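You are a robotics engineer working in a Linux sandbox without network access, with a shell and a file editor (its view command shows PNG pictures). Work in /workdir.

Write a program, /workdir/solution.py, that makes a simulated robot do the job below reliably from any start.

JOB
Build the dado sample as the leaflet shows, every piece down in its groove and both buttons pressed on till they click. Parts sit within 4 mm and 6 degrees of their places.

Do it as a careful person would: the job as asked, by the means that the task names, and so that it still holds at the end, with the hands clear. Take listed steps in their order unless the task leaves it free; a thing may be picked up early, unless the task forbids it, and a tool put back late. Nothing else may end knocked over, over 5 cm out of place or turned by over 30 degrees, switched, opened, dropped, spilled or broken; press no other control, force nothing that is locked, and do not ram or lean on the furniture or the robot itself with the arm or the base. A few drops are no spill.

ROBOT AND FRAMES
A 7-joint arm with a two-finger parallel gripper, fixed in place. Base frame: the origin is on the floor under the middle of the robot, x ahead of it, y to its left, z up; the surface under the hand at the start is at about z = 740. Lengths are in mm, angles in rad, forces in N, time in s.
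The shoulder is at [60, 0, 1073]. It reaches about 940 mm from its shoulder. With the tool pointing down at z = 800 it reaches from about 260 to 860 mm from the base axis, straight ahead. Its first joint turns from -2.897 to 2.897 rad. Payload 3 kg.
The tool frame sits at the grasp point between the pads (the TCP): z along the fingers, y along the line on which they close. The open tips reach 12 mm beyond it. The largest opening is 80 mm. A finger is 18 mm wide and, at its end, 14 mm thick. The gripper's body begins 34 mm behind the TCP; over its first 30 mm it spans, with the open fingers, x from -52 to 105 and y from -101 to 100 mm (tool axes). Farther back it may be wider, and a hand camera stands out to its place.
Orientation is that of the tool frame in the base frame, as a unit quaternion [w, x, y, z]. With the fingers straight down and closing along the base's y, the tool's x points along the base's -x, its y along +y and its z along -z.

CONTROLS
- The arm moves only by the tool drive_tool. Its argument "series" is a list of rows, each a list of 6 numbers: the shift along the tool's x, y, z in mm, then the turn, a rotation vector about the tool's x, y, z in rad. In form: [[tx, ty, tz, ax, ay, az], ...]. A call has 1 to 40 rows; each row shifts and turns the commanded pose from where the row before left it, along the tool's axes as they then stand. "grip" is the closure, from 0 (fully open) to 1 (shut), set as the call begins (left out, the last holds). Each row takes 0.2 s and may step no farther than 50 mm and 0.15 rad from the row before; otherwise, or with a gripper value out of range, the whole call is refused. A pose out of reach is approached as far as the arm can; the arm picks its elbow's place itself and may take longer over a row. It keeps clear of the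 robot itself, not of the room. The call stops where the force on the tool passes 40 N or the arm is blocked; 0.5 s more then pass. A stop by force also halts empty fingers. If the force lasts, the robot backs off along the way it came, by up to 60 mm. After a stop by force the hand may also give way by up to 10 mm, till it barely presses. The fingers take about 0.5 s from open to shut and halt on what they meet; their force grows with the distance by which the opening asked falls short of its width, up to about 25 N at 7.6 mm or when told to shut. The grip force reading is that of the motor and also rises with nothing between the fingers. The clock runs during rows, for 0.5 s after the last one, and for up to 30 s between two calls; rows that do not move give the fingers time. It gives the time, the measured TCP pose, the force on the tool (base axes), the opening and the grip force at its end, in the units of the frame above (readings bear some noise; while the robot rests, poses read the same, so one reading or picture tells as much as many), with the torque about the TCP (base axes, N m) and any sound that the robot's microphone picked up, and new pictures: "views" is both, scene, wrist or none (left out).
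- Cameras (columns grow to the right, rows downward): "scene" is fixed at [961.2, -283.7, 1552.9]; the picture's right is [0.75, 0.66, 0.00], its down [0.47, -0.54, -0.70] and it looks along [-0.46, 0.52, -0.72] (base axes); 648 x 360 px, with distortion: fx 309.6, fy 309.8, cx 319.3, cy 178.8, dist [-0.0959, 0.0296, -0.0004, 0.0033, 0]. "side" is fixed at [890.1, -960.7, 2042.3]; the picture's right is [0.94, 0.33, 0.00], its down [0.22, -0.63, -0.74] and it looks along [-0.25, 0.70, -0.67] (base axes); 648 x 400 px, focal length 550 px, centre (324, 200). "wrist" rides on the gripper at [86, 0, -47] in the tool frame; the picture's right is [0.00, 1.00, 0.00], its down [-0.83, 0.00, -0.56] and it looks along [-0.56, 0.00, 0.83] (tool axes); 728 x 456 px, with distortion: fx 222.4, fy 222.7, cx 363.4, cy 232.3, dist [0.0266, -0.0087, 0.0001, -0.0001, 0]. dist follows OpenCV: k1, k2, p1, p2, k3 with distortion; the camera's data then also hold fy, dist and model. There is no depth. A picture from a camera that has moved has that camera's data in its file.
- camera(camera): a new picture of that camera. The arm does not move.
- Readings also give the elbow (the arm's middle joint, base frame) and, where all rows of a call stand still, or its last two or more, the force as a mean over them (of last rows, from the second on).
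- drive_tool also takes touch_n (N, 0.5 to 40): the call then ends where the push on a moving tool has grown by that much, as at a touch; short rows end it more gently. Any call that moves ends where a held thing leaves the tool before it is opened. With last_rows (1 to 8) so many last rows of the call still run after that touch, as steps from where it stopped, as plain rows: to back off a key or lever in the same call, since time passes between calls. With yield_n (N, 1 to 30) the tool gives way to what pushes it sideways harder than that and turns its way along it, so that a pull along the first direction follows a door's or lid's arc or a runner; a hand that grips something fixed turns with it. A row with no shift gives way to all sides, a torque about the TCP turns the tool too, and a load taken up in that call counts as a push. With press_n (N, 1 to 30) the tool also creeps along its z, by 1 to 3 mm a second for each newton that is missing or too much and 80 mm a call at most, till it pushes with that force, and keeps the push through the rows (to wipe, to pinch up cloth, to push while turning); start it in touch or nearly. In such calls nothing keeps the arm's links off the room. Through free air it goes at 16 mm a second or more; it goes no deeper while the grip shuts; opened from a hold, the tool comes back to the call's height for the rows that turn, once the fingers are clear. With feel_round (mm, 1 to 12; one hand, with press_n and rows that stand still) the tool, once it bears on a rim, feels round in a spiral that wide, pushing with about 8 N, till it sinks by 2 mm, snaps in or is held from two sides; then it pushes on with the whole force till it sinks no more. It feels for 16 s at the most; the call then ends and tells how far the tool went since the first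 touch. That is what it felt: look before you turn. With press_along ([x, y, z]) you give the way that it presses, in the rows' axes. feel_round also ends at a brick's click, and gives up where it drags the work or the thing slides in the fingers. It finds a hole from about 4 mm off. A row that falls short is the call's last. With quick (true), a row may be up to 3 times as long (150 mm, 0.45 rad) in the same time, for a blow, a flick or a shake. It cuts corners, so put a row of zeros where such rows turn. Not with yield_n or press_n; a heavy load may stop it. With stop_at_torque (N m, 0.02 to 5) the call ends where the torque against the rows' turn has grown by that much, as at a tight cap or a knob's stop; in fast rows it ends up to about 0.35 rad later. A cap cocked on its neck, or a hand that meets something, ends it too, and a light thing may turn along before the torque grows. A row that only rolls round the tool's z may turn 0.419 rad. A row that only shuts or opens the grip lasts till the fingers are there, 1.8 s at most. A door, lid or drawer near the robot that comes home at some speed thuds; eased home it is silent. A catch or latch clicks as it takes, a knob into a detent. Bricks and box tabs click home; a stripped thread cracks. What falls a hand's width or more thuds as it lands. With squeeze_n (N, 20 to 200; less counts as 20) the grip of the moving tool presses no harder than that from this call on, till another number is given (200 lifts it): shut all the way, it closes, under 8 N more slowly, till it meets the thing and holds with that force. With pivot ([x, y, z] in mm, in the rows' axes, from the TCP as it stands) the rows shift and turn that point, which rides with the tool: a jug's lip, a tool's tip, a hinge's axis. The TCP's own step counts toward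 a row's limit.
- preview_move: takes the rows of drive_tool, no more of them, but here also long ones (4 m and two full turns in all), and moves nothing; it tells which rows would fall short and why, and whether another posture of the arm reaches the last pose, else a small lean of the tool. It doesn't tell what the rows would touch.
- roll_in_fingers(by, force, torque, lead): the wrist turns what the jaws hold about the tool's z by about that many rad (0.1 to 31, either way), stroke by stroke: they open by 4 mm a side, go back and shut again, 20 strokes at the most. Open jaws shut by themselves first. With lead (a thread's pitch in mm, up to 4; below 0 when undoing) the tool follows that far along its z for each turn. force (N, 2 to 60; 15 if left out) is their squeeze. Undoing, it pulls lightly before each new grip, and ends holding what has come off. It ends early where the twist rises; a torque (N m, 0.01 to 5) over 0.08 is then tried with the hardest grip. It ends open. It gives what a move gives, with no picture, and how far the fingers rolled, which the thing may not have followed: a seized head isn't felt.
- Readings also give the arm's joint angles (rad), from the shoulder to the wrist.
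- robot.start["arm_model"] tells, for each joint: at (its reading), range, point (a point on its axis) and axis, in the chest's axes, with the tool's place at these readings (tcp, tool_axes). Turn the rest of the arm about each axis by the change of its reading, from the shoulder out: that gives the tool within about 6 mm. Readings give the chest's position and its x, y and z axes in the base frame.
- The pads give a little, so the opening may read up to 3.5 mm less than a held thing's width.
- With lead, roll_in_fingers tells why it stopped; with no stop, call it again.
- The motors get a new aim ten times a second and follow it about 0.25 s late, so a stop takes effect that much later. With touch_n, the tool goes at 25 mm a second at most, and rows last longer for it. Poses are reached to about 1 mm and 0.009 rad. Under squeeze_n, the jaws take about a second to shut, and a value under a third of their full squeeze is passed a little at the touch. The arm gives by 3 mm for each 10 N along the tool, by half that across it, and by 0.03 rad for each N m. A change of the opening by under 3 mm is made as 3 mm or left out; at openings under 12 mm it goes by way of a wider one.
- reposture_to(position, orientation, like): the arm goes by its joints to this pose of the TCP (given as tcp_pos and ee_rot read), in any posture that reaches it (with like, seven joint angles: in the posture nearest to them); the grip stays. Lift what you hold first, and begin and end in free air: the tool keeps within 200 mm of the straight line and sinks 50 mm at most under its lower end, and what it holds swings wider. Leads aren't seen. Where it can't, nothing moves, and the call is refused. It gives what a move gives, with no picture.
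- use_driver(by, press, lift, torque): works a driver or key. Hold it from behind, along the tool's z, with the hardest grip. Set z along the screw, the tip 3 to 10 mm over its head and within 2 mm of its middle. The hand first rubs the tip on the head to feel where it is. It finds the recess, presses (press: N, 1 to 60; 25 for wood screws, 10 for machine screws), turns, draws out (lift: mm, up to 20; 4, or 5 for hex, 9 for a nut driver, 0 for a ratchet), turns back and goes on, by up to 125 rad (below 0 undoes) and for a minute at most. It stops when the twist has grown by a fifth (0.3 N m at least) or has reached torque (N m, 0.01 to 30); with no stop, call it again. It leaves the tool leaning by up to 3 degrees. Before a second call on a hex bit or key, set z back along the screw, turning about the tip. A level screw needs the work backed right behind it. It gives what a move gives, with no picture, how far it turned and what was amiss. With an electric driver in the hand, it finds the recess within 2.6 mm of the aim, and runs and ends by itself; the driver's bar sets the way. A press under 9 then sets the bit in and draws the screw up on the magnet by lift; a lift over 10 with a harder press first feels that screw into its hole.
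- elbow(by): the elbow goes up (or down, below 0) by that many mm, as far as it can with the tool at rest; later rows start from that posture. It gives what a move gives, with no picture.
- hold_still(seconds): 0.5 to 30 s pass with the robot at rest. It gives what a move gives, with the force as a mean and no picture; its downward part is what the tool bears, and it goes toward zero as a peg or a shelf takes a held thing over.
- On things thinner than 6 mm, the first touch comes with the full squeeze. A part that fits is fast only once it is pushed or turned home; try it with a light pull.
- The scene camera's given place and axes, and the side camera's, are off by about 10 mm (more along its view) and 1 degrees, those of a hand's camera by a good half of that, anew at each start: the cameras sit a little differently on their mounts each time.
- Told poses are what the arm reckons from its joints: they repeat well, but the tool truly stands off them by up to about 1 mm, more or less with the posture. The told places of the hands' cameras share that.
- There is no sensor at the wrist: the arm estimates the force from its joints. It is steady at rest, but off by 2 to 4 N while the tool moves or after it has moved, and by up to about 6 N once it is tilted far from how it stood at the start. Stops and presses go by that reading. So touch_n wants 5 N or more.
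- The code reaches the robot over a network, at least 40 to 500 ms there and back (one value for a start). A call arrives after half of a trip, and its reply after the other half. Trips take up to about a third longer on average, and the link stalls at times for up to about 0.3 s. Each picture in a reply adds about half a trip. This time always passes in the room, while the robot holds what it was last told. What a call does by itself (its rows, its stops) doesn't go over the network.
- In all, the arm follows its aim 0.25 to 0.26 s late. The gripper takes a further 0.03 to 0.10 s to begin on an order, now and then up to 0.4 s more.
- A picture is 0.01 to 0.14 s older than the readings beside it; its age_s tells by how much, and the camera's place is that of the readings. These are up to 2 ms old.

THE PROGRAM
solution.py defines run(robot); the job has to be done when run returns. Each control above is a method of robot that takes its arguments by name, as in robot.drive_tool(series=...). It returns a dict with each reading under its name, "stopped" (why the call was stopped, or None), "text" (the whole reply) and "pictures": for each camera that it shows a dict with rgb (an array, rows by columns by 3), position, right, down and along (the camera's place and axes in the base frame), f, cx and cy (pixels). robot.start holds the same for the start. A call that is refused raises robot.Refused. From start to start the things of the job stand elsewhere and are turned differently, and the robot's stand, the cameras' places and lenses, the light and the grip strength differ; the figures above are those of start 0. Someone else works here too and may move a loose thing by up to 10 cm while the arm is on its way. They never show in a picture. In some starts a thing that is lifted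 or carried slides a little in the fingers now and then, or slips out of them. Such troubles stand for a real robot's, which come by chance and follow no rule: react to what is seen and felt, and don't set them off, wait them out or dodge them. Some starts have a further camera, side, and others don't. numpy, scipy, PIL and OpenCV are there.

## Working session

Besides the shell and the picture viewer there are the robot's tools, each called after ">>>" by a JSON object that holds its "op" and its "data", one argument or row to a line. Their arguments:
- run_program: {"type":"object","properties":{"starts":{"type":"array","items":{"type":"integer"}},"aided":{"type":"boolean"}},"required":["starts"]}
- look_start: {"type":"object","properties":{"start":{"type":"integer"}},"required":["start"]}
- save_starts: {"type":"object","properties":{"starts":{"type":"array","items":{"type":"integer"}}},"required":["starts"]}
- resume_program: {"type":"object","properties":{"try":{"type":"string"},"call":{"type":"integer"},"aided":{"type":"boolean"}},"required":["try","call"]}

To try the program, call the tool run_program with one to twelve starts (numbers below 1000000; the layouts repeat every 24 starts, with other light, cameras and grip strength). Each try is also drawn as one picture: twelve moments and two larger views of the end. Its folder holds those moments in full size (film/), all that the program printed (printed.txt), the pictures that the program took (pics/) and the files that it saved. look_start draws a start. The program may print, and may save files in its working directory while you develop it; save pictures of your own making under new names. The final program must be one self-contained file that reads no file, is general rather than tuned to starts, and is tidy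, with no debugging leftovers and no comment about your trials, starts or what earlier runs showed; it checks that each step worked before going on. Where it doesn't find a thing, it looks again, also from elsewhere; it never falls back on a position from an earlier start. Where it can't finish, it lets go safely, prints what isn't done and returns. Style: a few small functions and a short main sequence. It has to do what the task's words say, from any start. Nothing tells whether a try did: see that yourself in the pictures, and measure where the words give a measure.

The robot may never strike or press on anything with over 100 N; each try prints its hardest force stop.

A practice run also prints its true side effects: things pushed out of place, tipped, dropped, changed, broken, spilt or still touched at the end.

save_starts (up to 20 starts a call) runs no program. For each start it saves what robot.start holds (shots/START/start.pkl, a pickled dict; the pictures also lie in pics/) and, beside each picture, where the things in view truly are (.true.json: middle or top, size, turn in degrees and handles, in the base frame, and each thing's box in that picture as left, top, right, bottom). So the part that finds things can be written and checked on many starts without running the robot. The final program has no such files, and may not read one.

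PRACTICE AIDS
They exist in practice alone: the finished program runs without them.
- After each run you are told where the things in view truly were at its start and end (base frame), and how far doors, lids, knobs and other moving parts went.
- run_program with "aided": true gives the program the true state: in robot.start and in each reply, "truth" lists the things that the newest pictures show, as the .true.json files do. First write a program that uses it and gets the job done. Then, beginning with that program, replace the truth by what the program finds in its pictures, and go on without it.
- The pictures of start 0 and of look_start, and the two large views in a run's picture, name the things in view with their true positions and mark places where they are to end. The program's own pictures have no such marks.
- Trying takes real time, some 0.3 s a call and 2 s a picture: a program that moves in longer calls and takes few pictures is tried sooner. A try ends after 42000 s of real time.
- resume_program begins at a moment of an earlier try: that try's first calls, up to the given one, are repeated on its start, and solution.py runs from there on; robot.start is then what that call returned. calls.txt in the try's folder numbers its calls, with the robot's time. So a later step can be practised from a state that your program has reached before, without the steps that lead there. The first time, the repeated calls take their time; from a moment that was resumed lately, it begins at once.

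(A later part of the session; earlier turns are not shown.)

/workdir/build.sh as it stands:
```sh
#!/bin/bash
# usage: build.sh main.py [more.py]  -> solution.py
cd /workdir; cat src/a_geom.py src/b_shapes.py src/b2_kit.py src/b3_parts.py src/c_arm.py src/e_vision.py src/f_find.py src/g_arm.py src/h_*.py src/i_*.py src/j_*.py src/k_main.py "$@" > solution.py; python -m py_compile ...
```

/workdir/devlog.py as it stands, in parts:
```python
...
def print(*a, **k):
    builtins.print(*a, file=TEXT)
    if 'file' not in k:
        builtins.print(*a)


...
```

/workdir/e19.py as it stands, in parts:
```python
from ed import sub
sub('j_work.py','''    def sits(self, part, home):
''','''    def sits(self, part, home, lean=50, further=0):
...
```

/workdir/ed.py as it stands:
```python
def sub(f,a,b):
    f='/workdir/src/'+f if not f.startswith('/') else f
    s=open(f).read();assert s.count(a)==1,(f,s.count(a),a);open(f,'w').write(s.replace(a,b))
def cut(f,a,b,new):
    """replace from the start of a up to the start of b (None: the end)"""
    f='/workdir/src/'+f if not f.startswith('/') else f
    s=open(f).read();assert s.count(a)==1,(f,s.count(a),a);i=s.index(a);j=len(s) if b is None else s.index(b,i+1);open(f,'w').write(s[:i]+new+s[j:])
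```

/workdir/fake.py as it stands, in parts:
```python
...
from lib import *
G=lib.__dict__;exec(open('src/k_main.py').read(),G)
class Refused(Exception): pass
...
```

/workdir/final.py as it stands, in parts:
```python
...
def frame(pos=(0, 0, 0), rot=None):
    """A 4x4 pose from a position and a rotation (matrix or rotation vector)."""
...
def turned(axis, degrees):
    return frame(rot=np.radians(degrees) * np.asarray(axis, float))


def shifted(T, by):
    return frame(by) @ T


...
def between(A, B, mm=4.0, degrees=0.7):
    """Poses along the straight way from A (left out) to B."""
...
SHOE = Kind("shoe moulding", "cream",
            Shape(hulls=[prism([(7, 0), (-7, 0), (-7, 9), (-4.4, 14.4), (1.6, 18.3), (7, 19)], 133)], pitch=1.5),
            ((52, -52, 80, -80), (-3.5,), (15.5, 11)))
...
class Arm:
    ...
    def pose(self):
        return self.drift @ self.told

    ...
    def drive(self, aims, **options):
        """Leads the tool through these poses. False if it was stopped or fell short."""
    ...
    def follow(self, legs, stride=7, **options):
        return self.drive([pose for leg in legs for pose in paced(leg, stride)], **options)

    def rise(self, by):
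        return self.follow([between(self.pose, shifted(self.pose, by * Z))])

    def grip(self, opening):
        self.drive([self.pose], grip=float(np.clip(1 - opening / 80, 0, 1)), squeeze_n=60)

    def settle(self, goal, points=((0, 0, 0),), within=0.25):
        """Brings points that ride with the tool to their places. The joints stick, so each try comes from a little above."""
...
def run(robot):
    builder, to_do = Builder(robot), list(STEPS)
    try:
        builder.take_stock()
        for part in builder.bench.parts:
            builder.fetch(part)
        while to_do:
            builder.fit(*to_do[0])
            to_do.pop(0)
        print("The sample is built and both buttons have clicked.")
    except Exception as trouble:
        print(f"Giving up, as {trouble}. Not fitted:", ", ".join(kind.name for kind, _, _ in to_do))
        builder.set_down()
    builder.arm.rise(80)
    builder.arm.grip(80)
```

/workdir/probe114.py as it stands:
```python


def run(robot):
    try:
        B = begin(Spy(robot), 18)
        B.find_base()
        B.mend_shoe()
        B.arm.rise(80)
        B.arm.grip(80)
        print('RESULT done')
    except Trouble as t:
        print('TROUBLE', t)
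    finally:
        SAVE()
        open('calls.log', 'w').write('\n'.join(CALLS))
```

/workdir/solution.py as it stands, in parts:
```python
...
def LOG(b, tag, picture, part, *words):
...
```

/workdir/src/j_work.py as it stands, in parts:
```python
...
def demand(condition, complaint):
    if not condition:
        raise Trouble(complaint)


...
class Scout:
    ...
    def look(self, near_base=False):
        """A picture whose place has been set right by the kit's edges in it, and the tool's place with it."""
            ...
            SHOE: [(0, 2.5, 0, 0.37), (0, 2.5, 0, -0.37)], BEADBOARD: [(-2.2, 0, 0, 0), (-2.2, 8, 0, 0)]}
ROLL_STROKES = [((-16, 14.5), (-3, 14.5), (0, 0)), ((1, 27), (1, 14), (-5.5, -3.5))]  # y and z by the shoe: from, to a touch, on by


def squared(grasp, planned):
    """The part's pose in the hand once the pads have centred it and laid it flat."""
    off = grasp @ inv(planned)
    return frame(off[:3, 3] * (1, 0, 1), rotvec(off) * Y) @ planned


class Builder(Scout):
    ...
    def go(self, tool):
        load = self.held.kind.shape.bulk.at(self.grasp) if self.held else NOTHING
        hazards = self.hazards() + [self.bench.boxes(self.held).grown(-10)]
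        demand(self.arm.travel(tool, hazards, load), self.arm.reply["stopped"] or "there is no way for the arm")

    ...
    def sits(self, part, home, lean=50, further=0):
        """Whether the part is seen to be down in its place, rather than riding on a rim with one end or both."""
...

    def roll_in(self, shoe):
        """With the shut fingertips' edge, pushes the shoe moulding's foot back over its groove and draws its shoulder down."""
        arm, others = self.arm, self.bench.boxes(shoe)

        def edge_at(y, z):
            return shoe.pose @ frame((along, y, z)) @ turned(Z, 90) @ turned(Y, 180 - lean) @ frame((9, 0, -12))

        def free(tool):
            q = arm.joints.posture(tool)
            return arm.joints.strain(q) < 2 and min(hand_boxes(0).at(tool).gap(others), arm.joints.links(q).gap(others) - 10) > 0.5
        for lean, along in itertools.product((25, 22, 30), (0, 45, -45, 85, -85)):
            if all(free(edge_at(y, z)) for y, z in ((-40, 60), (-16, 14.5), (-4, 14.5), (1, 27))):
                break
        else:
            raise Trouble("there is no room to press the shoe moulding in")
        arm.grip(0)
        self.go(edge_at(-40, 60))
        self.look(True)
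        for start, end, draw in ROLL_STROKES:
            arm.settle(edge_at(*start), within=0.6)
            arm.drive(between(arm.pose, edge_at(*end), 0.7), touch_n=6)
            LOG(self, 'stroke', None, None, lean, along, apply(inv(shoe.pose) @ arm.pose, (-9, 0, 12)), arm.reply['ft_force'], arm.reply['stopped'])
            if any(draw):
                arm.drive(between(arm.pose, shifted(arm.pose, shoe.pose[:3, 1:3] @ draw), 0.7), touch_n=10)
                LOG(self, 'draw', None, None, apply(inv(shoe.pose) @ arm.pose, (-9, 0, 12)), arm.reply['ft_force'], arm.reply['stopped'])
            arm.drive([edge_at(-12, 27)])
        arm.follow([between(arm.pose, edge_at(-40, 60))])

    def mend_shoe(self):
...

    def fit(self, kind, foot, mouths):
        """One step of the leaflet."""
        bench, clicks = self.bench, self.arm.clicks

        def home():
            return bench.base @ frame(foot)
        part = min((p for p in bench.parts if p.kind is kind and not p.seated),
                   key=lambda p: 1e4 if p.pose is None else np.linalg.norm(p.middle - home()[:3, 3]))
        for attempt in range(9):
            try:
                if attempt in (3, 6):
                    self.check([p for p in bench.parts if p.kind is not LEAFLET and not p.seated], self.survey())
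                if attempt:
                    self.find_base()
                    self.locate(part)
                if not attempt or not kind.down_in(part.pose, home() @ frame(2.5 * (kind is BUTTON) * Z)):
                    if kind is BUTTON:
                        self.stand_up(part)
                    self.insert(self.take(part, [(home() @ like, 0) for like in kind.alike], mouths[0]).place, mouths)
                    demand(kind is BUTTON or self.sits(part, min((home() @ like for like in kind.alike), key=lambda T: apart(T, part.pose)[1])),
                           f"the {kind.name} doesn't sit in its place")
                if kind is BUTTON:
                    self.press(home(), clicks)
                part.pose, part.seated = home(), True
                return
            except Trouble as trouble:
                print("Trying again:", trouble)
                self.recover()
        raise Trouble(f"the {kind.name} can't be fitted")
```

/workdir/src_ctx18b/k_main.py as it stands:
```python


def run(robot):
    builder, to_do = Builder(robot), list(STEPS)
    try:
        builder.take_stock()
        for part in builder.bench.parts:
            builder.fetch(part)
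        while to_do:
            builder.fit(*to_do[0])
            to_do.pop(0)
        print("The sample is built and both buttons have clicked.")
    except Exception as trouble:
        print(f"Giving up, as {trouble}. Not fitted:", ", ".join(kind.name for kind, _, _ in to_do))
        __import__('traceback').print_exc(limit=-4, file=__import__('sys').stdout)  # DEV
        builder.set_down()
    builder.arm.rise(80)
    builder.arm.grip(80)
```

View /workdir/runs/052_start114/film.png

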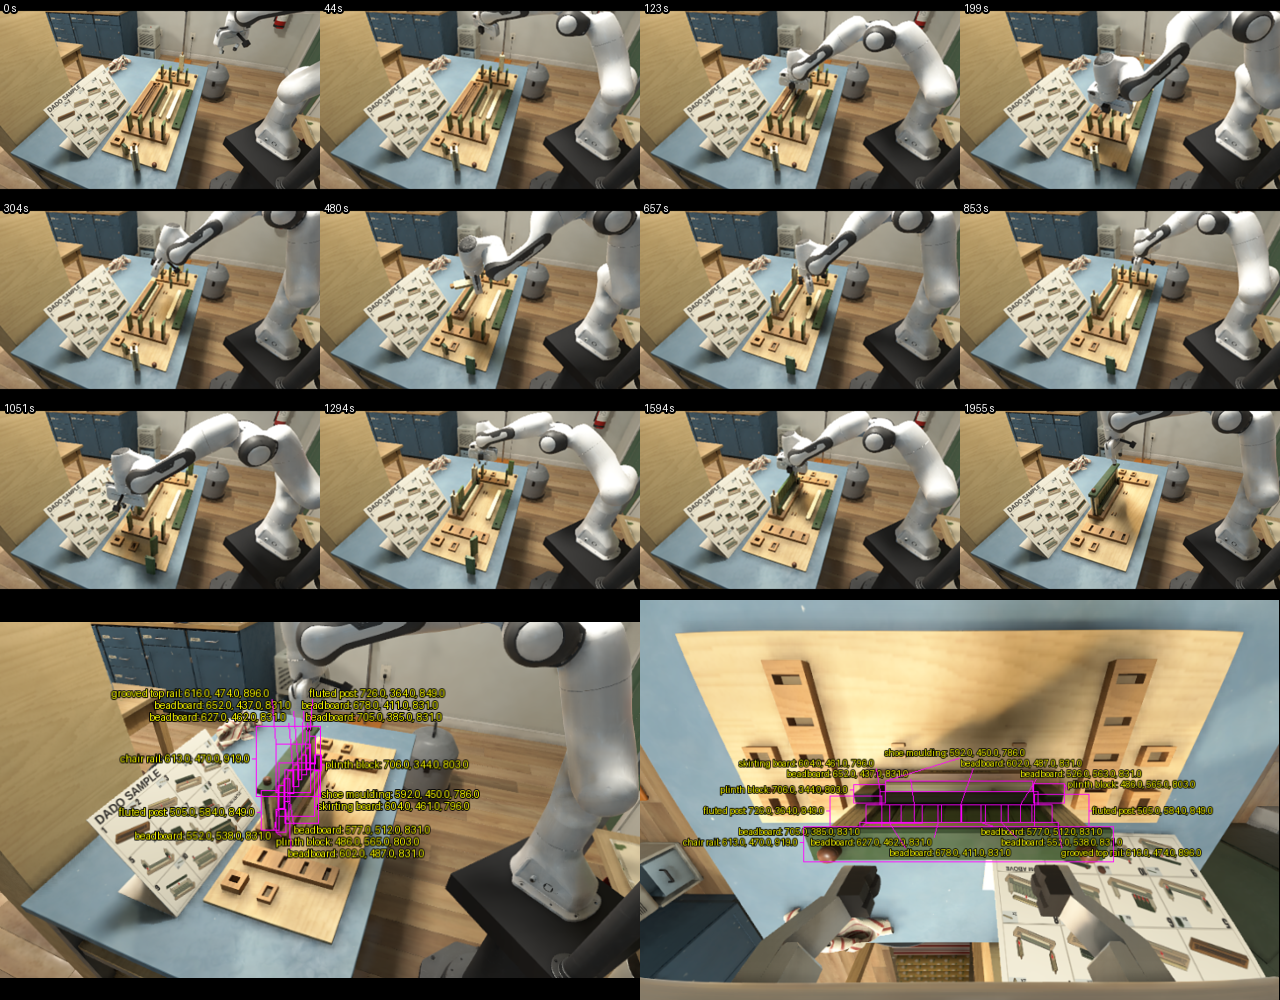

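```bash
cd /workdir; export OMP_NUM_THREADS=1; cat > e20.py <<'E'
from ed import sub,cut
cut('j_work.py','    def roll_in(self, shoe):','    def fit(self, kind, foot, mouths):','''    def roll_in(self, shoe):
        """With the shut fingertips' edge, pushes the shoe moulding's foot back over its groove and draws its shoulder down."""
        arm = self.arm

        def edge_at(y, z):
            return shoe.pose @ frame((0, y, z)) @ turned(Z, 90) @ turned(Y, 155) @ frame((9, 0, -12))
        arm.grip(0)
        self.go(edge_at(-40, 60))
        self.look(True)
        arm.settle(edge_at(-16, 14.5), within=0.6)
        arm.drive(between(arm.pose, edge_at(-3, 14.5), 0.7), touch_n=6)
        arm.drive([edge_at(-12, 27)])
        arm.settle(edge_at(1, 27), within=0.6)
        arm.drive(between(arm.pose, edge_at(1, 14), 0.7), touch_n=6)
        arm.drive(between(arm.pose, shifted(arm.pose, shoe.pose[:3, :3] @ (0, -5.5, -3.5)), 0.7), touch_n=10)
        arm.drive([edge_at(-12, 27)])
        arm.follow([between(arm.pose, edge_at(-40, 60))])

    def inspect_shoe(self):
        """A jolt can roll the fitted shoe moulding onto the rim of its shallow groove. Looks for that and sets it right."""
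        shoe, tries = next(part for part in self.bench.parts if part.kind is SHOE), 0
        while not self.sits(shoe, shoe.pose, lean=25, further=80):
            demand(tries < 4, "the shoe moulding doesn't sit in its groove any more")
            print("Pressing the shoe moulding back into its groove.")
            self.roll_in(shoe)
            tries += 1

''')
cut('j_work.py','ROLL_STROKES = [','\n\ndef squared(','')
sub('k_main.py','''        print("The sample is built''','''        builder.inspect_shoe()
        print("The sample is built''')
sub('k_main.py','''for kind, _, _ in to_do))''','''for kind, _, _ in to_do) or SHOE.name)''')
E
python e20.py; sed -i 's/mend_shoe/inspect_shoe/' probe114.py; grep -n "sits" fake.py; python mkfinal.py; diff final_v2.py final.py
```

```text
long in_hand 28
long fit 28
attrs only stored set() | lines 1997 widest 145 over 130: 29
1906c1906
<     def sits(self, part, home):
---
>     def sits(self, part, home, lean=50, further=0):
1911c1911
<                 self.aim(part.middle, 50, bearing_of(bench.base[:3, 1]) + side, 150 + shape.size[0] / 5, self.hazards())
---
>                 self.aim(part.middle, lean, bearing_of(bench.base[:3, 1]) + side, 150 + shape.size[0] / 5 + further, self.hazards())
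1923a1924,1950
>     def roll_in(self, shoe):
>         """With the shut fingertips' edge, pushes the shoe moulding's foot back over its groove and draws its shoulder down."""
>         arm = self.arm
> 
>         def edge_at(y, z):
>             return shoe.pose @ frame((0, y, z)) @ turned(Z, 90) @ turned(Y, 155) @ frame((9, 0, -12))
>         arm.grip(0)
>         self.go(edge_at(-40, 60))
>         self.look(True)
>         arm.settle(edge_at(-16, 14.5), within=0.6)
>         arm.drive(between(arm.pose, edge_at(-3, 14.5), 0.7), touch_n=6)
>         arm.drive([edge_at(-12, 27)])
>         arm.settle(edge_at(1, 27), within=0.6)
>         arm.drive(between(arm.pose, edge_at(1, 14), 0.7), touch_n=6)
>         arm.drive(between(arm.pose, shifted(arm.pose, shoe.pose[:3, :3] @ (0, -5.5, -3.5)), 0.7), touch_n=10)
>         arm.drive([edge_at(-12, 27)])
>         arm.follow([between(arm.pose, edge_at(-40, 60))])
> 
>     def inspect_shoe(self):
>         """A jolt can roll the fitted shoe moulding onto the rim of its shallow groove. Looks for that and sets it right."""
>         shoe, tries = next(part for part in self.bench.parts if part.kind is SHOE), 0
>         while not self.sits(shoe, shoe.pose, lean=25, further=80):
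>             demand(tries < 4, "the shoe moulding doesn't sit in its groove any more")
>             print("Pressing the shoe moulding back into its groove.")
>             self.roll_in(shoe)
>             tries += 1
> 
1963a1991
>         builder.inspect_shoe()
1966c1994
<         print(f"Giving up, as {trouble}. Not fitted:", ", ".join(kind.name for kind, _, _ in to_do))
---
>         print(f"Giving up, as {trouble}. Not fitted:", ", ".join(kind.name for kind, _, _ in to_do) or SHOE.name)
```

```bash
cd /workdir; export OMP_NUM_THREADS=1; cp final.py final_v3.py; rm -rf src_ctx19; cp -r src src_ctx19
python - <<'E'
s=open('probe114.py').read()
s=s.replace("        B.arm.rise(80)\n","        B.roll_in(B.bench.parts[0])\n        B.inspect_shoe()\n        B.arm.rise(80)\n")
open('probe114.py','w').write(s)
E
./build.sh devlog.py tmain.py begin114.py probe114.py
(timeout 560 python fake.py 0 0 1 4 7 8 10 11 > o1 2>&1 & timeout 560 python fake.py 0.02 12 14 17 20 23 45 > o2 2>&1; wait); cut -c1-200 o1 o2 | tail -40
```

```text
== 0 seated 18 calls 773 49s OK
== 1 seated 18 calls 742 30s shove chair|OK
== 4 seated 18 calls 811 46s OK
== 7 seated 18 calls 750 30s OK
== 8 seated 18 calls 925 75s OK
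== 10 seated 18 calls 822 43s OK
== 11 seated 18 calls 989 49s OK
== 12 seated 18 calls 775 45s OK
== 14 seated 18 calls 778 34s OK
== 17 seated 18 calls 905 44s OK
== 20 seated 18 calls 817 36s DROP post [-130.   37.   48.] up [-1. -0.  0.]|~|OK
== 23 seated 18 calls 726 52s OK
== 45 seated 18 calls 806 60s OK
```

>>> {"op": "resume_program", "data": {
  "try": "050_start114",
  "call": 1282
}}

```text
start 114: the program ran to its end; ended at 1986 s after 64 calls; force stops 0; side effects: none; picture: runs/053_start114/film.png
truly, at the start (base frame, mm): beadboard middle [286.0, 520.0, 813.0], turned -45.0 degrees; beadboard middle [329.0, 562.0, 813.0], turned -45.0 degrees; beadboard middle [371.0, 605.0, 813.0], turned -45.0 degrees; beadboard middle [414.0, 647.0, 813.0], turned -45.0 degrees; fluted post middle [194.0, 698.0, 829.0], turned 164.0 degrees; plinth block middle [290.0, 718.0, 783.0], turned 19.0 degrees; beadboard middle [661.0, 145.0, 813.0], turned -45.0 degrees; beadboard middle [704.0, 187.0, 813.0], turned -45.0 degrees; beadboard middle [746.0, 230.0, 813.0], turned -45.0 degrees; beadboard middle [788.0, 272.0, 813.0], turned -45.0 degrees; fluted post middle [818.0, 91.0, 841.0], turned -133.0 degrees; plinth block middle [670.0, 264.0, 783.0], turned -25.0 degrees; skirting board middle [550.0, 409.0, 776.0], turned -45.0 degrees; shoe moulding middle [519.0, 378.0, 761.0], turned -45.0 degrees; grooved top rail middle [485.0, 344.0, 766.0], turned -45.0 degrees; chair rail middle [443.0, 302.0, 761.0], turned -45.0 degrees
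truly, at the end (base frame, mm): beadboard middle [577.0, 512.0, 831.0], turned -45.0 degrees; beadboard middle [552.0, 538.0, 831.0], turned -44.0 degrees; beadboard middle [705.0, 385.0, 831.0], turned -45.0 degrees; beadboard middle [526.0, 563.0, 831.0], turned -45.0 degrees; fluted post middle [505.0, 584.0, 849.0], turned -45.0 degrees; plinth block middle [486.0, 565.0, 803.0], turned 135.0 degrees; beadboard middle [627.0, 462.0, 831.0], turned -45.0 degrees; beadboard middle [678.0, 411.0, 831.0], turned -44.0 degrees; beadboard middle [652.0, 437.0, 831.0], turned -46.0 degrees; beadboard middle [602.0, 487.0, 831.0], turned -45.0 degrees; fluted post middle [726.0, 364.0, 849.0], turned -45.0 degrees; plinth block middle [706.0, 344.0, 803.0], turned 135.0 degrees; skirting board middle [604.0, 461.0, 796.0], turned -45.0 degrees; shoe moulding middle [592.0, 450.0, 786.0], turned -45.0 degrees; grooved top rail middle [616.0, 474.0, 896.0], turned -45.0 degrees; chair rail middle [613.0, 470.0, 919.0], turned -45.0 degrees
Pressing the shoe moulding back into its groove.
RESULT done
```

```bash
cd /workdir; cp final_v3.py solution.py; python -m py_compile solution.py; grep -c "LOG\|DEV" solution.py; cat runs/053_start114/log.txt | cut -c1-170
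```

```text
0
   4 1899    base  0.25 [0.2 0.5 0.0|-0 0 1]
   7 1904    base  0.28 [0.1 0.3 0.0|-0 -0 1]
  11 1908 #0 after shoe  0 0.35 [-0.4 0.5 4.1|-1 -22 -7] 0.17 0.34 0.35 0.28 0.33 0.23 base 0.25 [0.2 0.4 0.0|-0 -0 1]
  15 1912 #1 after shoe  35 0.37 [-0.4 0.0 2.4|370 2 1] 0.26 0.23 0.33 0.25 0.37 0.35 base 0.26 [0.2 0.3 0.0|-0 -0 0]
  19 1918 #2 after shoe  -35 0.32 [0.1 -1.3 2.4|-370 -5 -1] 0.24 0.26 0.23 0.24 0.27 0.32 base 0.21 [0.1 0.4 0.0|-0 -0 1]
Pressing the shoe moulding back into its groove.
  50 1949 #3 after shoe  0 0.56 [0.5 0.0 0.4|-0 -6 0] 0.56 0.25 0.28 0.31 0.11 0.33 base 0.26 [0.2 0.2 0.0|-0 -0 1]
  82 1982 #4 after shoe  0 0.54 [0.3 0.2 0.4|-0 -3 -1] 0.54 0.28 0.38 0.31 0.10 0.32 base 0.28 [0.2 0.2 0.0|-0 -0 1]
RESULT done
```

>>> {"op": "run_program", "data": {
  "starts": [115,116,117,118,119,120,121,122,123,124,125,126]
}}

```text
start 115: the program ran to its end; ended at 2849 s after 1814 calls; force stops 0; side effects: none; picture: runs/054_start115/film.png
truly, at the start (base frame, mm): beadboard middle [251.0, 484.0, 813.0], turned -45.0 degrees; beadboard middle [293.0, 527.0, 813.0], turned -45.0 degrees; beadboard middle [336.0, 569.0, 813.0], turned -45.0 degrees; beadboard middle [378.0, 612.0, 813.0], turned -45.0 degrees; fluted post middle [166.0, 607.0, 841.0], turned 75.0 degrees; plinth block middle [138.0, 525.0, 783.0], turned -21.0 degrees; beadboard middle [626.0, 110.0, 813.0], turned -45.0 degrees; beadboard middle [668.0, 152.0, 813.0], turned -45.0 degrees; beadboard middle [711.0, 194.0, 813.0], turned -45.0 degrees; beadboard middle [753.0, 237.0, 813.0], turned -45.0 degrees; fluted post middle [636.0, 202.0, 841.0], turned -107.0 degrees; plinth block middle [773.0, 368.0, 771.0], turned 59.0 degrees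; skirting board middle [515.0, 373.0, 776.0], turned -45.0 degrees; shoe moulding middle [484.0, 342.0, 761.0], turned -45.0 degrees; grooved top rail middle [450.0, 308.0, 766.0], turned -45.0 degrees; chair rail middle [503.0, 133.0, 760.0], turned -38.0 degrees
truly, at the end (base frame, mm): beadboard middle [617.0, 401.0, 831.0], turned -45.0 degrees; beadboard middle [516.0, 503.0, 831.0], turned -45.0 degrees; beadboard middle [643.0, 376.0, 831.0], turned -45.0 degrees; beadboard middle [491.0, 528.0, 831.0], turned -45.0 degrees; fluted post middle [469.0, 549.0, 849.0], turned 135.0 degrees; plinth block middle [671.0, 309.0, 803.0], turned -45.0 degrees; beadboard middle [592.0, 427.0, 831.0], turned -46.0 degrees; beadboard middle [669.0, 350.0, 831.0], turned -45.0 degrees; beadboard middle [541.0, 477.0, 831.0], turned -45.0 degrees; beadboard middle [566.0, 452.0, 831.0], turned -45.0 degrees; fluted post middle [690.0, 328.0, 849.0], turned -45.0 degrees; plinth block middle [451.0, 529.0, 803.0], turned 135.0 degrees; skirting board middle [568.0, 426.0, 796.0], turned -45.0 degrees; shoe moulding middle [557.0, 414.0, 786.0], turned -45.0 degrees; grooved top rail middle [579.0, 439.0, 896.0], turned -45.0 degrees; chair rail middle [580.0, 287.0, 773.0], turned -38.0 degrees
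Trying again: stopped in row 3: the held thing left the tool; the commanded pose is now the measured one
Trying again: the post doesn't come up
Trying again: the post doesn't come up
Trying again: the held thing left the tool; the commanded pose is now the measured one
Trying again: the post doesn't come up
Trying again: stopped in row 6: the held thing left the tool; the commanded pose is now the measured one
Trying again: the held thing left the tool; the commanded pose is now the measured one
Trying again: there is no way to take the chair rail
Trying again: there is no way to take the chair rail
Trying again: there is no way to take the chair rail
Trying again: there is no way to take the chair rail
Trying again: there is no way to take the chair rail
Trying again: there is no way to take the chair rail
Trying again: there is no way to take the chair rail
Trying again: there is no way to take the chair rail
Giving up, as the chair rail can't be fitted. Not fitted: chair rail, button, button

start 116: the program ran to its end; ended at 1723 s after 898 calls; force stops 0; side effects: none; picture: runs/054_start116/film.png
truly, at the start (base frame, mm): beadboard middle [145.0, 520.0, 813.0], turned -45.0 degrees; beadboard middle [188.0, 562.0, 813.0], turned -45.0 degrees; beadboard middle [230.0, 605.0, 813.0], turned -45.0 degrees; beadboard middle [272.0, 647.0, 813.0], turned -45.0 degrees; fluted post middle [52.0, 581.0, 841.0], turned -45.0 degrees; plinth block middle [199.0, 456.0, 783.0], turned -27.0 degrees; beadboard middle [520.0, 145.0, 813.0], turned -45.0 degrees; beadboard middle [562.0, 187.0, 813.0], turned -45.0 degrees; beadboard middle [605.0, 230.0, 813.0], turned -45.0 degrees; beadboard middle [647.0, 272.0, 813.0], turned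 -45.0 degrees; fluted post middle [647.0, 455.0, 829.0], turned 98.0 degrees; plinth block middle [553.0, 64.0, 783.0], turned -4.0 degrees; skirting board middle [409.0, 409.0, 776.0], turned -45.0 degrees; shoe moulding middle [378.0, 378.0, 761.0], turned -45.0 degrees; grooved top rail middle [344.0, 344.0, 766.0], turned -45.0 degrees; chair rail middle [319.0, 266.0, 761.0], turned 131.0 degrees
truly, at the end (base frame, mm): beadboard middle [436.0, 512.0, 831.0], turned -45.0 degrees; beadboard middle [411.0, 537.0, 831.0], turned -45.0 degrees; beadboard middle [563.0, 384.0, 831.0], turned -45.0 degrees; beadboard middle [385.0, 563.0, 831.0], turned -45.0 degrees; fluted post middle [584.0, 363.0, 849.0], turned 135.0 degrees; plinth block middle [345.0, 565.0, 803.0], turned -46.0 degrees; beadboard middle [512.0, 436.0, 831.0], turned -44.0 degrees; beadboard middle [486.0, 462.0, 831.0], turned -45.0 degrees; beadboard middle [537.0, 411.0, 831.0], turned -45.0 degrees; beadboard middle [461.0, 487.0, 831.0], turned -45.0 degrees; fluted post middle [364.0, 584.0, 849.0], turned -45.0 degrees; plinth block middle [565.0, 345.0, 803.0], turned -45.0 degrees; skirting board middle [463.0, 462.0, 796.0], turned -45.0 degrees; shoe moulding middle [451.0, 450.0, 786.0], turned -45.0 degrees; grooved top rail middle [475.0, 473.0, 896.0], turned -45.0 degrees; chair rail middle [471.0, 470.0, 919.0], turned -45.0 degrees
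The sample is built and both buttons have clicked.

start 117: the program ran to its end; ended at 2149 s after 1352 calls; force stops 0; side effects: none; picture: runs/054_start117/film.png
truly, at the start (base frame, mm): beadboard middle [322.0, 414.0, 813.0], turned -45.0 degrees; beadboard middle [364.0, 456.0, 813.0], turned -45.0 degrees; beadboard middle [407.0, 499.0, 813.0], turned -45.0 degrees; beadboard middle [449.0, 541.0, 813.0], turned -45.0 degrees; fluted post middle [242.0, 710.0, 755.0], turned 27.0 degrees; plinth block middle [264.0, 423.0, 783.0], turned 109.0 degrees; beadboard middle [697.0, 39.0, 813.0], turned -45.0 degrees; beadboard middle [739.0, 81.0, 813.0], turned -45.0 degrees; beadboard middle [781.0, 124.0, 813.0], turned -45.0 degrees; beadboard middle [824.0, 166.0, 813.0], turned -45.0 degrees; fluted post middle [777.0, -66.0, 841.0], turned 178.0 degrees; plinth block middle [801.0, 77.0, 783.0], turned 38.0 degrees; skirting board middle [585.0, 303.0, 776.0], turned -45.0 degrees; shoe moulding middle [554.0, 272.0, 761.0], turned -45.0 degrees; grooved top rail middle [549.0, 218.0, 766.0], turned 136.0 degrees; chair rail middle [479.0, 196.0, 761.0], turned -45.0 degrees
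truly, at the end (base frame, mm): beadboard middle [611.0, 407.0, 831.0], turned -45.0 degrees; beadboard middle [586.0, 432.0, 831.0], turned -45.0 degrees; beadboard middle [712.0, 306.0, 831.0], turned -45.0 degrees; beadboard middle [561.0, 457.0, 831.0], turned -45.0 degrees; fluted post middle [540.0, 478.0, 849.0], turned -45.0 degrees; plinth block middle [521.0, 458.0, 803.0], turned 135.0 degrees; beadboard middle [687.0, 331.0, 831.0], turned -45.0 degrees; beadboard middle [662.0, 357.0, 831.0], turned -45.0 degrees; beadboard middle [739.0, 279.0, 831.0], turned -45.0 degrees; beadboard middle [637.0, 382.0, 831.0], turned -45.0 degrees; fluted post middle [761.0, 258.0, 849.0], turned 135.0 degrees; plinth block middle [741.0, 238.0, 803.0], turned -45.0 degrees; skirting board middle [640.0, 356.0, 796.0], turned -45.0 degrees; shoe moulding middle [626.0, 345.0, 786.0], turned -45.0 degrees; grooved top rail middle [650.0, 368.0, 896.0], turned -45.0 degrees; chair rail middle [648.0, 364.0, 919.0], turned -45.0 degrees
Trying again: the beadboard doesn't come up
Trying again: the held thing left the tool; the commanded pose is now the measured one
Trying again: the plinth block doesn't come up
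The sample is built and both buttons have clicked.

start 118: the program ran to its end; ended at 1505 s after 1030 calls; force stops 0; side effects: none; picture: runs/054_start118/film.png
truly, at the start (base frame, mm): beadboard middle [357.0, 378.0, 813.0], turned -45.0 degrees; beadboard middle [400.0, 421.0, 813.0], turned -45.0 degrees; beadboard middle [442.0, 463.0, 813.0], turned -45.0 degrees; beadboard middle [484.0, 505.0, 813.0], turned -45.0 degrees; fluted post middle [245.0, 416.0, 841.0], turned -19.0 degrees; plinth block middle [272.0, 462.0, 783.0], turned 124.0 degrees; beadboard middle [732.0, 3.0, 813.0], turned -45.0 degrees; beadboard middle [774.0, 46.0, 813.0], turned -45.0 degrees; beadboard middle [817.0, 88.0, 813.0], turned -45.0 degrees; beadboard middle [859.0, 131.0, 813.0], turned -45.0 degrees; fluted post middle [808.0, 327.0, 829.0], turned -62.0 degrees; plinth block middle [883.0, -118.0, 771.0], turned 166.0 degrees; skirting board middle [621.0, 267.0, 776.0], turned -45.0 degrees; shoe moulding middle [590.0, 236.0, 761.0], turned -45.0 degrees; grooved top rail middle [556.0, 202.0, 766.0], turned -45.0 degrees; chair rail middle [514.0, 160.0, 761.0], turned -45.0 degrees
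truly, at the end (base frame, mm): beadboard middle [647.0, 371.0, 831.0], turned -45.0 degrees; beadboard middle [622.0, 397.0, 831.0], turned -45.0 degrees; beadboard middle [775.0, 243.0, 831.0], turned -45.0 degrees; beadboard middle [596.0, 422.0, 831.0], turned -45.0 degrees; fluted post middle [796.0, 222.0, 849.0], turned -45.0 degrees; plinth block middle [557.0, 424.0, 803.0], turned 135.0 degrees; beadboard middle [723.0, 296.0, 831.0], turned -45.0 degrees; beadboard middle [697.0, 321.0, 831.0], turned -45.0 degrees; beadboard middle [748.0, 270.0, 831.0], turned -45.0 degrees; beadboard middle [672.0, 346.0, 831.0], turned -45.0 degrees; fluted post middle [576.0, 443.0, 849.0], turned 135.0 degrees; plinth block middle [777.0, 203.0, 803.0], turned -45.0 degrees; skirting board middle [674.0, 321.0, 796.0], turned -45.0 degrees; shoe moulding middle [662.0, 310.0, 786.0], turned -45.0 degrees; grooved top rail middle [685.0, 333.0, 896.0], turned -45.0 degrees; chair rail middle [683.0, 329.0, 919.0], turned -45.0 degrees
Trying again: the shoe moulding doesn't sit in its place
The sample is built and both buttons have clicked.

start 119: the program ran to its end; ended at 1657 s after 1046 calls; force stops 0; side effects: none; picture: runs/054_start119/film.png
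truly, at the start (base frame, mm): beadboard middle [286.0, 449.0, 813.0], turned -45.0 degrees; beadboard middle [329.0, 491.0, 813.0], turned -45.0 degrees; beadboard middle [371.0, 534.0, 813.0], turned -45.0 degrees; beadboard middle [414.0, 576.0, 813.0], turned -45.0 degrees; fluted post middle [285.0, 640.0, 841.0], turned -111.0 degrees; plinth block middle [257.0, 493.0, 783.0], turned -30.0 degrees; beadboard middle [661.0, 74.0, 813.0], turned -45.0 degrees; beadboard middle [704.0, 117.0, 813.0], turned -45.0 degrees; beadboard middle [746.0, 159.0, 813.0], turned -45.0 degrees; beadboard middle [788.0, 202.0, 813.0], turned -45.0 degrees; fluted post middle [854.0, 249.0, 841.0], turned 32.0 degrees; plinth block middle [730.0, 18.0, 783.0], turned -176.0 degrees; skirting board middle [550.0, 338.0, 776.0], turned -45.0 degrees; shoe moulding middle [519.0, 307.0, 761.0], turned -45.0 degrees; grooved top rail middle [485.0, 273.0, 766.0], turned -45.0 degrees; chair rail middle [443.0, 231.0, 761.0], turned -45.0 degrees
truly, at the end (base frame, mm): beadboard middle [551.0, 468.0, 831.0], turned -45.0 degrees; beadboard middle [627.0, 392.0, 831.0], turned -45.0 degrees; beadboard middle [678.0, 341.0, 831.0], turned -45.0 degrees; beadboard middle [526.0, 493.0, 831.0], turned -45.0 degrees; fluted post middle [505.0, 514.0, 849.0], turned 135.0 degrees; plinth block middle [486.0, 494.0, 803.0], turned 135.0 degrees; beadboard middle [652.0, 367.0, 831.0], turned -45.0 degrees; beadboard middle [601.0, 417.0, 831.0], turned -45.0 degrees; beadboard middle [705.0, 314.0, 831.0], turned -45.0 degrees; beadboard middle [576.0, 442.0, 831.0], turned -45.0 degrees; fluted post middle [726.0, 293.0, 849.0], turned -45.0 degrees; plinth block middle [706.0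, 274.0, 803.0], turned 135.0 degrees; skirting board middle [604.0, 391.0, 796.0], turned -45.0 degrees; shoe moulding middle [592.0, 379.0, 786.0], turned -45.0 degrees; grooved top rail middle [615.0, 404.0, 896.0], turned -45.0 degrees; chair rail middle [612.0, 400.0, 919.0], turned -45.0 degrees
Trying again: stopped in row 24: the held thing left the tool; the commanded pose is now the measured one
The sample is built and both buttons have clicked.

start 120: the program ran to its end; ended at 2100 s after 1282 calls; force stops 0; side effects: none; picture: runs/054_start120/film.png
truly, at the start (base frame, mm): beadboard middle [251.0, 414.0, 813.0], turned -45.0 degrees; beadboard middle [294.0, 456.0, 813.0], turned -45.0 degrees; beadboard middle [336.0, 498.0, 813.0], turned -45.0 degrees; beadboard middle [378.0, 541.0, 813.0], turned -45.0 degrees; fluted post middle [381.0, 647.0, 841.0], turned 50.0 degrees; plinth block middle [209.0, 475.0, 783.0], turned 130.0 degrees; beadboard middle [626.0, 39.0, 813.0], turned -45.0 degrees; beadboard middle [668.0, 81.0, 813.0], turned -45.0 degrees; beadboard middle [711.0, 124.0, 813.0], turned -45.0 degrees; beadboard middle [753.0, 166.0, 813.0], turned -45.0 degrees; fluted post middle [792.0, 270.0, 829.0], turned 122.0 degrees; plinth block middle [845.0, 173.0, 783.0], turned 131.0 degrees; skirting board middle [515.0, 303.0, 776.0], turned -45.0 degrees; shoe moulding middle [484.0, 271.0, 761.0], turned -45.0 degrees; grooved top rail middle [450.0, 237.0, 766.0], turned -45.0 degrees; chair rail middle [408.0, 196.0, 761.0], turned -45.0 degrees
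truly, at the end (base frame, mm): beadboard middle [541.0, 406.0, 831.0], turned -45.0 degrees; beadboard middle [516.0, 431.0, 831.0], turned -45.0 degrees; beadboard middle [643.0, 305.0, 831.0], turned -44.0 degrees; beadboard middle [491.0, 457.0, 831.0], turned -45.0 degrees; fluted post middle [470.0, 478.0, 849.0], turned -45.0 degrees; plinth block middle [450.0, 459.0, 803.0], turned 135.0 degrees; beadboard middle [618.0, 330.0, 831.0], turned -45.0 degrees; beadboard middle [592.0, 355.0, 831.0], turned -45.0 degrees; beadboard middle [669.0, 278.0, 831.0], turned -45.0 degrees; beadboard middle [567.0, 381.0, 831.0], turned -45.0 degrees; fluted post middle [690.0, 257.0, 849.0], turned 135.0 degrees; plinth block middle [671.0, 238.0, 803.0], turned 135.0 degrees; skirting board middle [569.0, 355.0, 796.0], turned -45.0 degrees; shoe moulding middle [557.0, 343.0, 786.0], turned -45.0 degrees; grooved top rail middle [581.0, 367.0, 896.0], turned -45.0 degrees; chair rail middle [577.0, 364.0, 919.0], turned -45.0 degrees
Trying again: the shoe moulding doesn't come up
Trying again: stopped in row 5: the held thing left the tool; the commanded pose is now the measured one
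Trying again: the held thing left the tool; the commanded pose is now the measured one
The sample is built and both buttons have clicked.

start 121: the program ran to its end; ended at 2321 s after 1329 calls; force stops 0; side effects: none; picture: runs/054_start121/film.png
truly, at the start (base frame, mm): beadboard middle [216.0, 449.0, 813.0], turned -45.0 degrees; beadboard middle [258.0, 491.0, 813.0], turned -45.0 degrees; beadboard middle [301.0, 534.0, 813.0], turned -45.0 degrees; beadboard middle [343.0, 576.0, 813.0], turned -45.0 degrees; fluted post middle [106.0, 544.0, 841.0], turned 35.0 degrees; plinth block middle [264.0, 421.0, 783.0], turned -151.0 degrees; beadboard middle [590.0, 74.0, 813.0], turned -45.0 degrees; beadboard middle [633.0, 117.0, 813.0], turned -45.0 degrees; beadboard middle [675.0, 159.0, 813.0], turned -45.0 degrees; beadboard middle [718.0, 201.0, 813.0], turned -45.0 degrees; fluted post middle [592.0, -12.0, 841.0], turned -70.0 degrees; plinth block middle [659.0, 59.0, 783.0], turned -9.0 degrees; skirting board middle [479.0, 338.0, 776.0], turned -45.0 degrees; shoe moulding middle [448.0, 307.0, 761.0], turned -45.0 degrees; grooved top rail middle [414.0, 273.0, 766.0], turned -45.0 degrees; chair rail middle [216.0, 312.0, 749.0], turned 136.0 degrees
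truly, at the end (base frame, mm): beadboard middle [506.0, 442.0, 831.0], turned -45.0 degrees; beadboard middle [481.0, 467.0, 831.0], turned -44.0 degrees; beadboard middle [608.0, 340.0, 831.0], turned -45.0 degrees; beadboard middle [456.0, 492.0, 831.0], turned -45.0 degrees; fluted post middle [435.0, 513.0, 849.0], turned 135.0 degrees; plinth block middle [415.0, 494.0, 803.0], turned 135.0 degrees; beadboard middle [583.0, 366.0, 831.0], turned -45.0 degrees; beadboard middle [557.0, 391.0, 831.0], turned -45.0 degrees; beadboard middle [634.0, 314.0, 831.0], turned -45.0 degrees; beadboard middle [531.0, 417.0, 831.0], turned -45.0 degrees; fluted post middle [655.0, 293.0, 849.0], turned 135.0 degrees; plinth block middle [636.0, 273.0, 803.0], turned -45.0 degrees; skirting board middle [533.0, 392.0, 796.0], turned -45.0 degrees; shoe moulding middle [522.0, 379.0, 786.0], turned -45.0 degrees; grooved top rail middle [545.0, 402.0, 896.0], turned -45.0 degrees; chair rail middle [542.0, 399.0, 919.0], turned -45.0 degrees
Trying again: the held thing left the tool; the commanded pose is now the measured one
Going on: a post isn't to be found
The sample is built and both buttons have clicked.

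start 122: the program ran to its end; ended at 1386 s after 942 calls; force stops 0; side effects: none; picture: runs/054_start122/film.png
truly, at the start (base frame, mm): beadboard middle [216.0, 449.0, 813.0], turned -45.0 degrees; beadboard middle [258.0, 491.0, 813.0], turned -45.0 degrees; beadboard middle [301.0, 534.0, 813.0], turned -45.0 degrees; beadboard middle [343.0, 576.0, 813.0], turned -45.0 degrees; fluted post middle [291.0, 727.0, 841.0], turned 168.0 degrees; plinth block middle [150.0, 519.0, 783.0], turned -44.0 degrees; beadboard middle [590.0, 74.0, 813.0], turned -45.0 degrees; beadboard middle [633.0, 117.0, 813.0], turned -45.0 degrees; beadboard middle [675.0, 159.0, 813.0], turned -45.0 degrees; beadboard middle [718.0, 201.0, 813.0], turned -45.0 degrees; fluted post middle [871.0, 133.0, 841.0], turned -128.0 degrees; plinth block middle [655.0, -47.0, 783.0], turned 105.0 degrees; skirting board middle [479.0, 338.0, 776.0], turned -45.0 degrees; shoe moulding middle [448.0, 307.0, 761.0], turned -45.0 degrees; grooved top rail middle [414.0, 273.0, 766.0], turned -45.0 degrees; chair rail middle [373.0, 231.0, 761.0], turned -45.0 degrees
truly, at the end (base frame, mm): beadboard middle [507.0, 441.0, 831.0], turned -45.0 degrees; beadboard middle [481.0, 466.0, 831.0], turned -45.0 degrees; beadboard middle [608.0, 340.0, 831.0], turned -45.0 degrees; beadboard middle [455.0, 492.0, 831.0], turned -44.0 degrees; fluted post middle [434.0, 513.0, 849.0], turned 135.0 degrees; plinth block middle [416.0, 494.0, 803.0], turned -45.0 degrees; beadboard middle [582.0, 366.0, 831.0], turned -45.0 degrees; beadboard middle [557.0, 391.0, 831.0], turned -45.0 degrees; beadboard middle [633.0, 315.0, 831.0], turned -45.0 degrees; beadboard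 middle [532.0, 416.0, 831.0], turned -45.0 degrees; fluted post middle [655.0, 293.0, 849.0], turned 135.0 degrees; plinth block middle [635.0, 274.0, 803.0], turned -45.0 degrees; skirting board middle [534.0, 391.0, 796.0], turned -45.0 degrees; shoe moulding middle [522.0, 379.0, 786.0], turned -45.0 degrees; grooved top rail middle [544.0, 404.0, 896.0], turned 135.0 degrees; chair rail middle [542.0, 400.0, 919.0], turned -45.0 degrees
The sample is built and both buttons have clicked.

start 123: the program ran to its end; ended at 1577 s after 955 calls; force stops 0; side effects: none; picture: runs/054_start123/film.png
truly, at the start (base frame, mm): beadboard middle [216.0, 449.0, 813.0], turned -45.0 degrees; beadboard middle [258.0, 491.0, 813.0], turned -45.0 degrees; beadboard middle [301.0, 534.0, 813.0], turned -45.0 degrees; beadboard middle [343.0, 576.0, 813.0], turned -45.0 degrees; fluted post middle [151.0, 504.0, 841.0], turned 94.0 degrees; plinth block middle [402.0, 624.0, 783.0], turned -144.0 degrees; beadboard middle [590.0, 74.0, 813.0], turned -45.0 degrees; beadboard middle [633.0, 117.0, 813.0], turned -45.0 degrees; beadboard middle [675.0, 159.0, 813.0], turned -45.0 degrees; beadboard middle [718.0, 201.0, 813.0], turned -45.0 degrees; fluted post middle [791.0, 200.0, 841.0], turned 27.0 degrees; plinth block middle [584.0, 172.0, 783.0], turned 33.0 degrees; skirting board middle [479.0, 338.0, 776.0], turned -45.0 degrees; shoe moulding middle [448.0, 307.0, 761.0], turned -45.0 degrees; grooved top rail middle [414.0, 273.0, 766.0], turned -45.0 degrees; chair rail middle [373.0, 231.0, 761.0], turned -45.0 degrees
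truly, at the end (base frame, mm): beadboard middle [506.0, 442.0, 831.0], turned -45.0 degrees; beadboard middle [481.0, 467.0, 831.0], turned -45.0 degrees; beadboard middle [608.0, 340.0, 831.0], turned -45.0 degrees; beadboard middle [455.0, 492.0, 831.0], turned -45.0 degrees; fluted post middle [434.0, 513.0, 849.0], turned -45.0 degrees; plinth block middle [415.0, 494.0, 803.0], turned 135.0 degrees; beadboard middle [582.0, 366.0, 831.0], turned -46.0 degrees; beadboard middle [557.0, 391.0, 831.0], turned -45.0 degrees; beadboard middle [634.0, 314.0, 831.0], turned -45.0 degrees; beadboard middle [531.0, 417.0, 831.0], turned -45.0 degrees; fluted post middle [655.0, 293.0, 849.0], turned 135.0 degrees; plinth block middle [636.0, 274.0, 803.0], turned 135.0 degrees; skirting board middle [534.0, 391.0, 796.0], turned -45.0 degrees; shoe moulding middle [522.0, 379.0, 786.0], turned -45.0 degrees; grooved top rail middle [545.0, 402.0, 896.0], turned -45.0 degrees; chair rail middle [541.0, 399.0, 919.0], turned -45.0 degrees
The sample is built and both buttons have clicked.

start 124: the program ran to its end; ended at 1755 s after 1132 calls; force stops 0; side effects: none; picture: runs/054_start124/film.png
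truly, at the start (base frame, mm): beadboard middle [357.0, 449.0, 813.0], turned -45.0 degrees; beadboard middle [400.0, 491.0, 813.0], turned -45.0 degrees; beadboard middle [442.0, 534.0, 813.0], turned -45.0 degrees; beadboard middle [484.0, 576.0, 813.0], turned -45.0 degrees; fluted post middle [250.0, 737.0, 758.0], turned -47.0 degrees; plinth block middle [311.0, 507.0, 783.0], turned 56.0 degrees; beadboard middle [732.0, 74.0, 813.0], turned -45.0 degrees; beadboard middle [774.0, 117.0, 813.0], turned -45.0 degrees; beadboard middle [817.0, 159.0, 813.0], turned -45.0 degrees; beadboard middle [859.0, 201.0, 813.0], turned -45.0 degrees; fluted post middle [753.0, 207.0, 841.0], turned 82.0 degrees; skirting board middle [621.0, 338.0, 776.0], turned -45.0 degrees; shoe moulding middle [590.0, 307.0, 761.0], turned -45.0 degrees; grooved top rail middle [556.0, 273.0, 766.0], turned -45.0 degrees; chair rail middle [514.0, 231.0, 761.0], turned -45.0 degrees; wooden button middle [288.0, 453.0, 761.0], turned 159.0 degrees
truly, at the end (base frame, mm): beadboard middle [647.0, 442.0, 831.0], turned -45.0 degrees; beadboard middle [622.0, 467.0, 831.0], turned -45.0 degrees; beadboard middle [748.0, 341.0, 831.0], turned -44.0 degrees; beadboard middle [597.0, 493.0, 831.0], turned -45.0 degrees; fluted post middle [796.0, 293.0, 849.0], turned 135.0 degrees; plinth block middle [557.0, 494.0, 803.0], turned -45.0 degrees; beadboard middle [722.0, 367.0, 831.0], turned -45.0 degrees; beadboard middle [697.0, 392.0, 831.0], turned -45.0 degrees; beadboard middle [775.0, 315.0, 831.0], turned -45.0 degrees; beadboard middle [672.0, 417.0, 831.0], turned -45.0 degrees; fluted post middle [576.0, 513.0, 849.0], turned -45.0 degrees; plinth block middle [777.0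, 274.0, 803.0], turned 135.0 degrees; skirting board middle [674.0, 392.0, 796.0], turned -45.0 degrees; shoe moulding middle [663.0, 379.0, 786.0], turned -45.0 degrees; grooved top rail middle [686.0, 404.0, 896.0], turned -45.0 degrees; chair rail middle [683.0, 401.0, 919.0], turned -45.0 degrees
The sample is built and both buttons have clicked.

start 125: the program ran to its end; ended at 1713 s after 1133 calls; force stops 0; side effects: none; picture: runs/054_start125/film.png
truly, at the start (base frame, mm): beadboard middle [322.0, 484.0, 813.0], turned -45.0 degrees; beadboard middle [364.0, 527.0, 813.0], turned -45.0 degrees; beadboard middle [407.0, 569.0, 813.0], turned -45.0 degrees; beadboard middle [449.0, 612.0, 813.0], turned -45.0 degrees; fluted post middle [380.0, 619.0, 841.0], turned -38.0 degrees; plinth block middle [195.0, 628.0, 771.0], turned 73.0 degrees; beadboard middle [697.0, 109.0, 813.0], turned -45.0 degrees; beadboard middle [739.0, 152.0, 813.0], turned -45.0 degrees; beadboard middle [781.0, 194.0, 813.0], turned -45.0 degrees; beadboard middle [824.0, 237.0, 813.0], turned -45.0 degrees; fluted post middle [897.0, 90.0, 841.0], turned -146.0 degrees; plinth block middle [609.0, 54.0, 771.0], turned 7.0 degrees; skirting board middle [586.0, 373.0, 776.0], turned -45.0 degrees; shoe moulding middle [566.0, 319.0, 761.0], turned -43.0 degrees; grooved top rail middle [520.0, 308.0, 766.0], turned -45.0 degrees; chair rail middle [479.0, 266.0, 761.0], turned -45.0 degrees
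truly, at the end (base frame, mm): beadboard middle [612.0, 477.0, 831.0], turned -45.0 degrees; beadboard middle [587.0, 502.0, 831.0], turned -45.0 degrees; beadboard middle [714.0, 375.0, 831.0], turned -45.0 degrees; beadboard middle [561.0, 528.0, 831.0], turned -45.0 degrees; fluted post middle [541.0, 549.0, 849.0], turned -45.0 degrees; plinth block middle [521.0, 529.0, 803.0], turned -45.0 degrees; beadboard middle [688.0, 401.0, 831.0], turned -45.0 degrees; beadboard middle [662.0, 427.0, 831.0], turned -45.0 degrees; beadboard middle [740.0, 349.0, 831.0], turned -45.0 degrees; beadboard middle [637.0, 452.0, 831.0], turned -45.0 degrees; fluted post middle [761.0, 328.0, 849.0], turned 135.0 degrees; plinth block middle [742.0, 309.0, 803.0], turned -45.0 degrees; skirting board middle [639.0, 427.0, 796.0], turned -45.0 degrees; shoe moulding middle [628.0, 414.0, 786.0], turned -45.0 degrees; grooved top rail middle [650.0, 439.0, 896.0], turned -45.0 degrees; chair rail middle [648.0, 435.0, 919.0], turned -45.0 degrees
Trying again: the skirting board doesn't come up
Trying again: stopped in row 5: the held thing left the tool; the commanded pose is now the measured one
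Trying again: stopped in row 4: the held thing left the tool; the commanded pose is now the measured one
Trying again: the fingers don't get round the beadboard
The sample is built and both buttons have clicked.

start 126: the program ran to its end; ended at 1470 s after 956 calls; force stops 1, the hardest at 53 N; side effects: none; picture: runs/054_start126/film.png
truly, at the start (base frame, mm): beadboard middle [251.0, 414.0, 813.0], turned -45.0 degrees; beadboard middle [294.0, 456.0, 813.0], turned -45.0 degrees; beadboard middle [336.0, 498.0, 813.0], turned -45.0 degrees; beadboard middle [378.0, 541.0, 813.0], turned -45.0 degrees; fluted post middle [81.0, 633.0, 755.0], turned -139.0 degrees; plinth block middle [184.0, 661.0, 748.0], turned -163.0 degrees; beadboard middle [626.0, 39.0, 813.0], turned -45.0 degrees; beadboard middle [668.0, 81.0, 813.0], turned -45.0 degrees; beadboard middle [711.0, 124.0, 813.0], turned -45.0 degrees; beadboard middle [753.0, 166.0, 813.0], turned -45.0 degrees; fluted post middle [690.0, -2.0, 841.0], turned 82.0 degrees; plinth block middle [528.0, 66.0, 783.0], turned -73.0 degrees; skirting board middle [515.0, 303.0, 776.0], turned -45.0 degrees; shoe moulding middle [484.0, 271.0, 761.0], turned -45.0 degrees; grooved top rail middle [421.0, 279.0, 766.0], turned 137.0 degrees; chair rail middle [323.0, 230.0, 758.0], turned 129.0 degrees
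truly, at the end (base frame, mm): beadboard middle [542.0, 406.0, 831.0], turned -45.0 degrees; beadboard middle [516.0, 431.0, 831.0], turned -45.0 degrees; beadboard middle [643.0, 305.0, 831.0], turned -45.0 degrees; beadboard middle [491.0, 457.0, 831.0], turned -45.0 degrees; fluted post middle [470.0, 478.0, 849.0], turned 135.0 degrees; plinth block middle [450.0, 459.0, 803.0], turned 135.0 degrees; beadboard middle [618.0, 330.0, 831.0], turned -45.0 degrees; beadboard middle [592.0, 355.0, 831.0], turned -45.0 degrees; beadboard middle [669.0, 279.0, 831.0], turned -45.0 degrees; beadboard middle [567.0, 381.0, 831.0], turned -45.0 degrees; fluted post middle [690.0, 257.0, 849.0], turned -45.0 degrees; plinth block middle [671.0, 238.0, 803.0], turned 135.0 degrees; skirting board middle [569.0, 356.0, 796.0], turned -45.0 degrees; shoe moulding middle [557.0, 343.0, 786.0], turned -45.0 degrees; grooved top rail middle [580.0, 367.0, 896.0], turned 135.0 degrees; chair rail middle [577.0, 364.0, 919.0], turned -45.0 degrees
The sample is built and both buttons have clicked.
```

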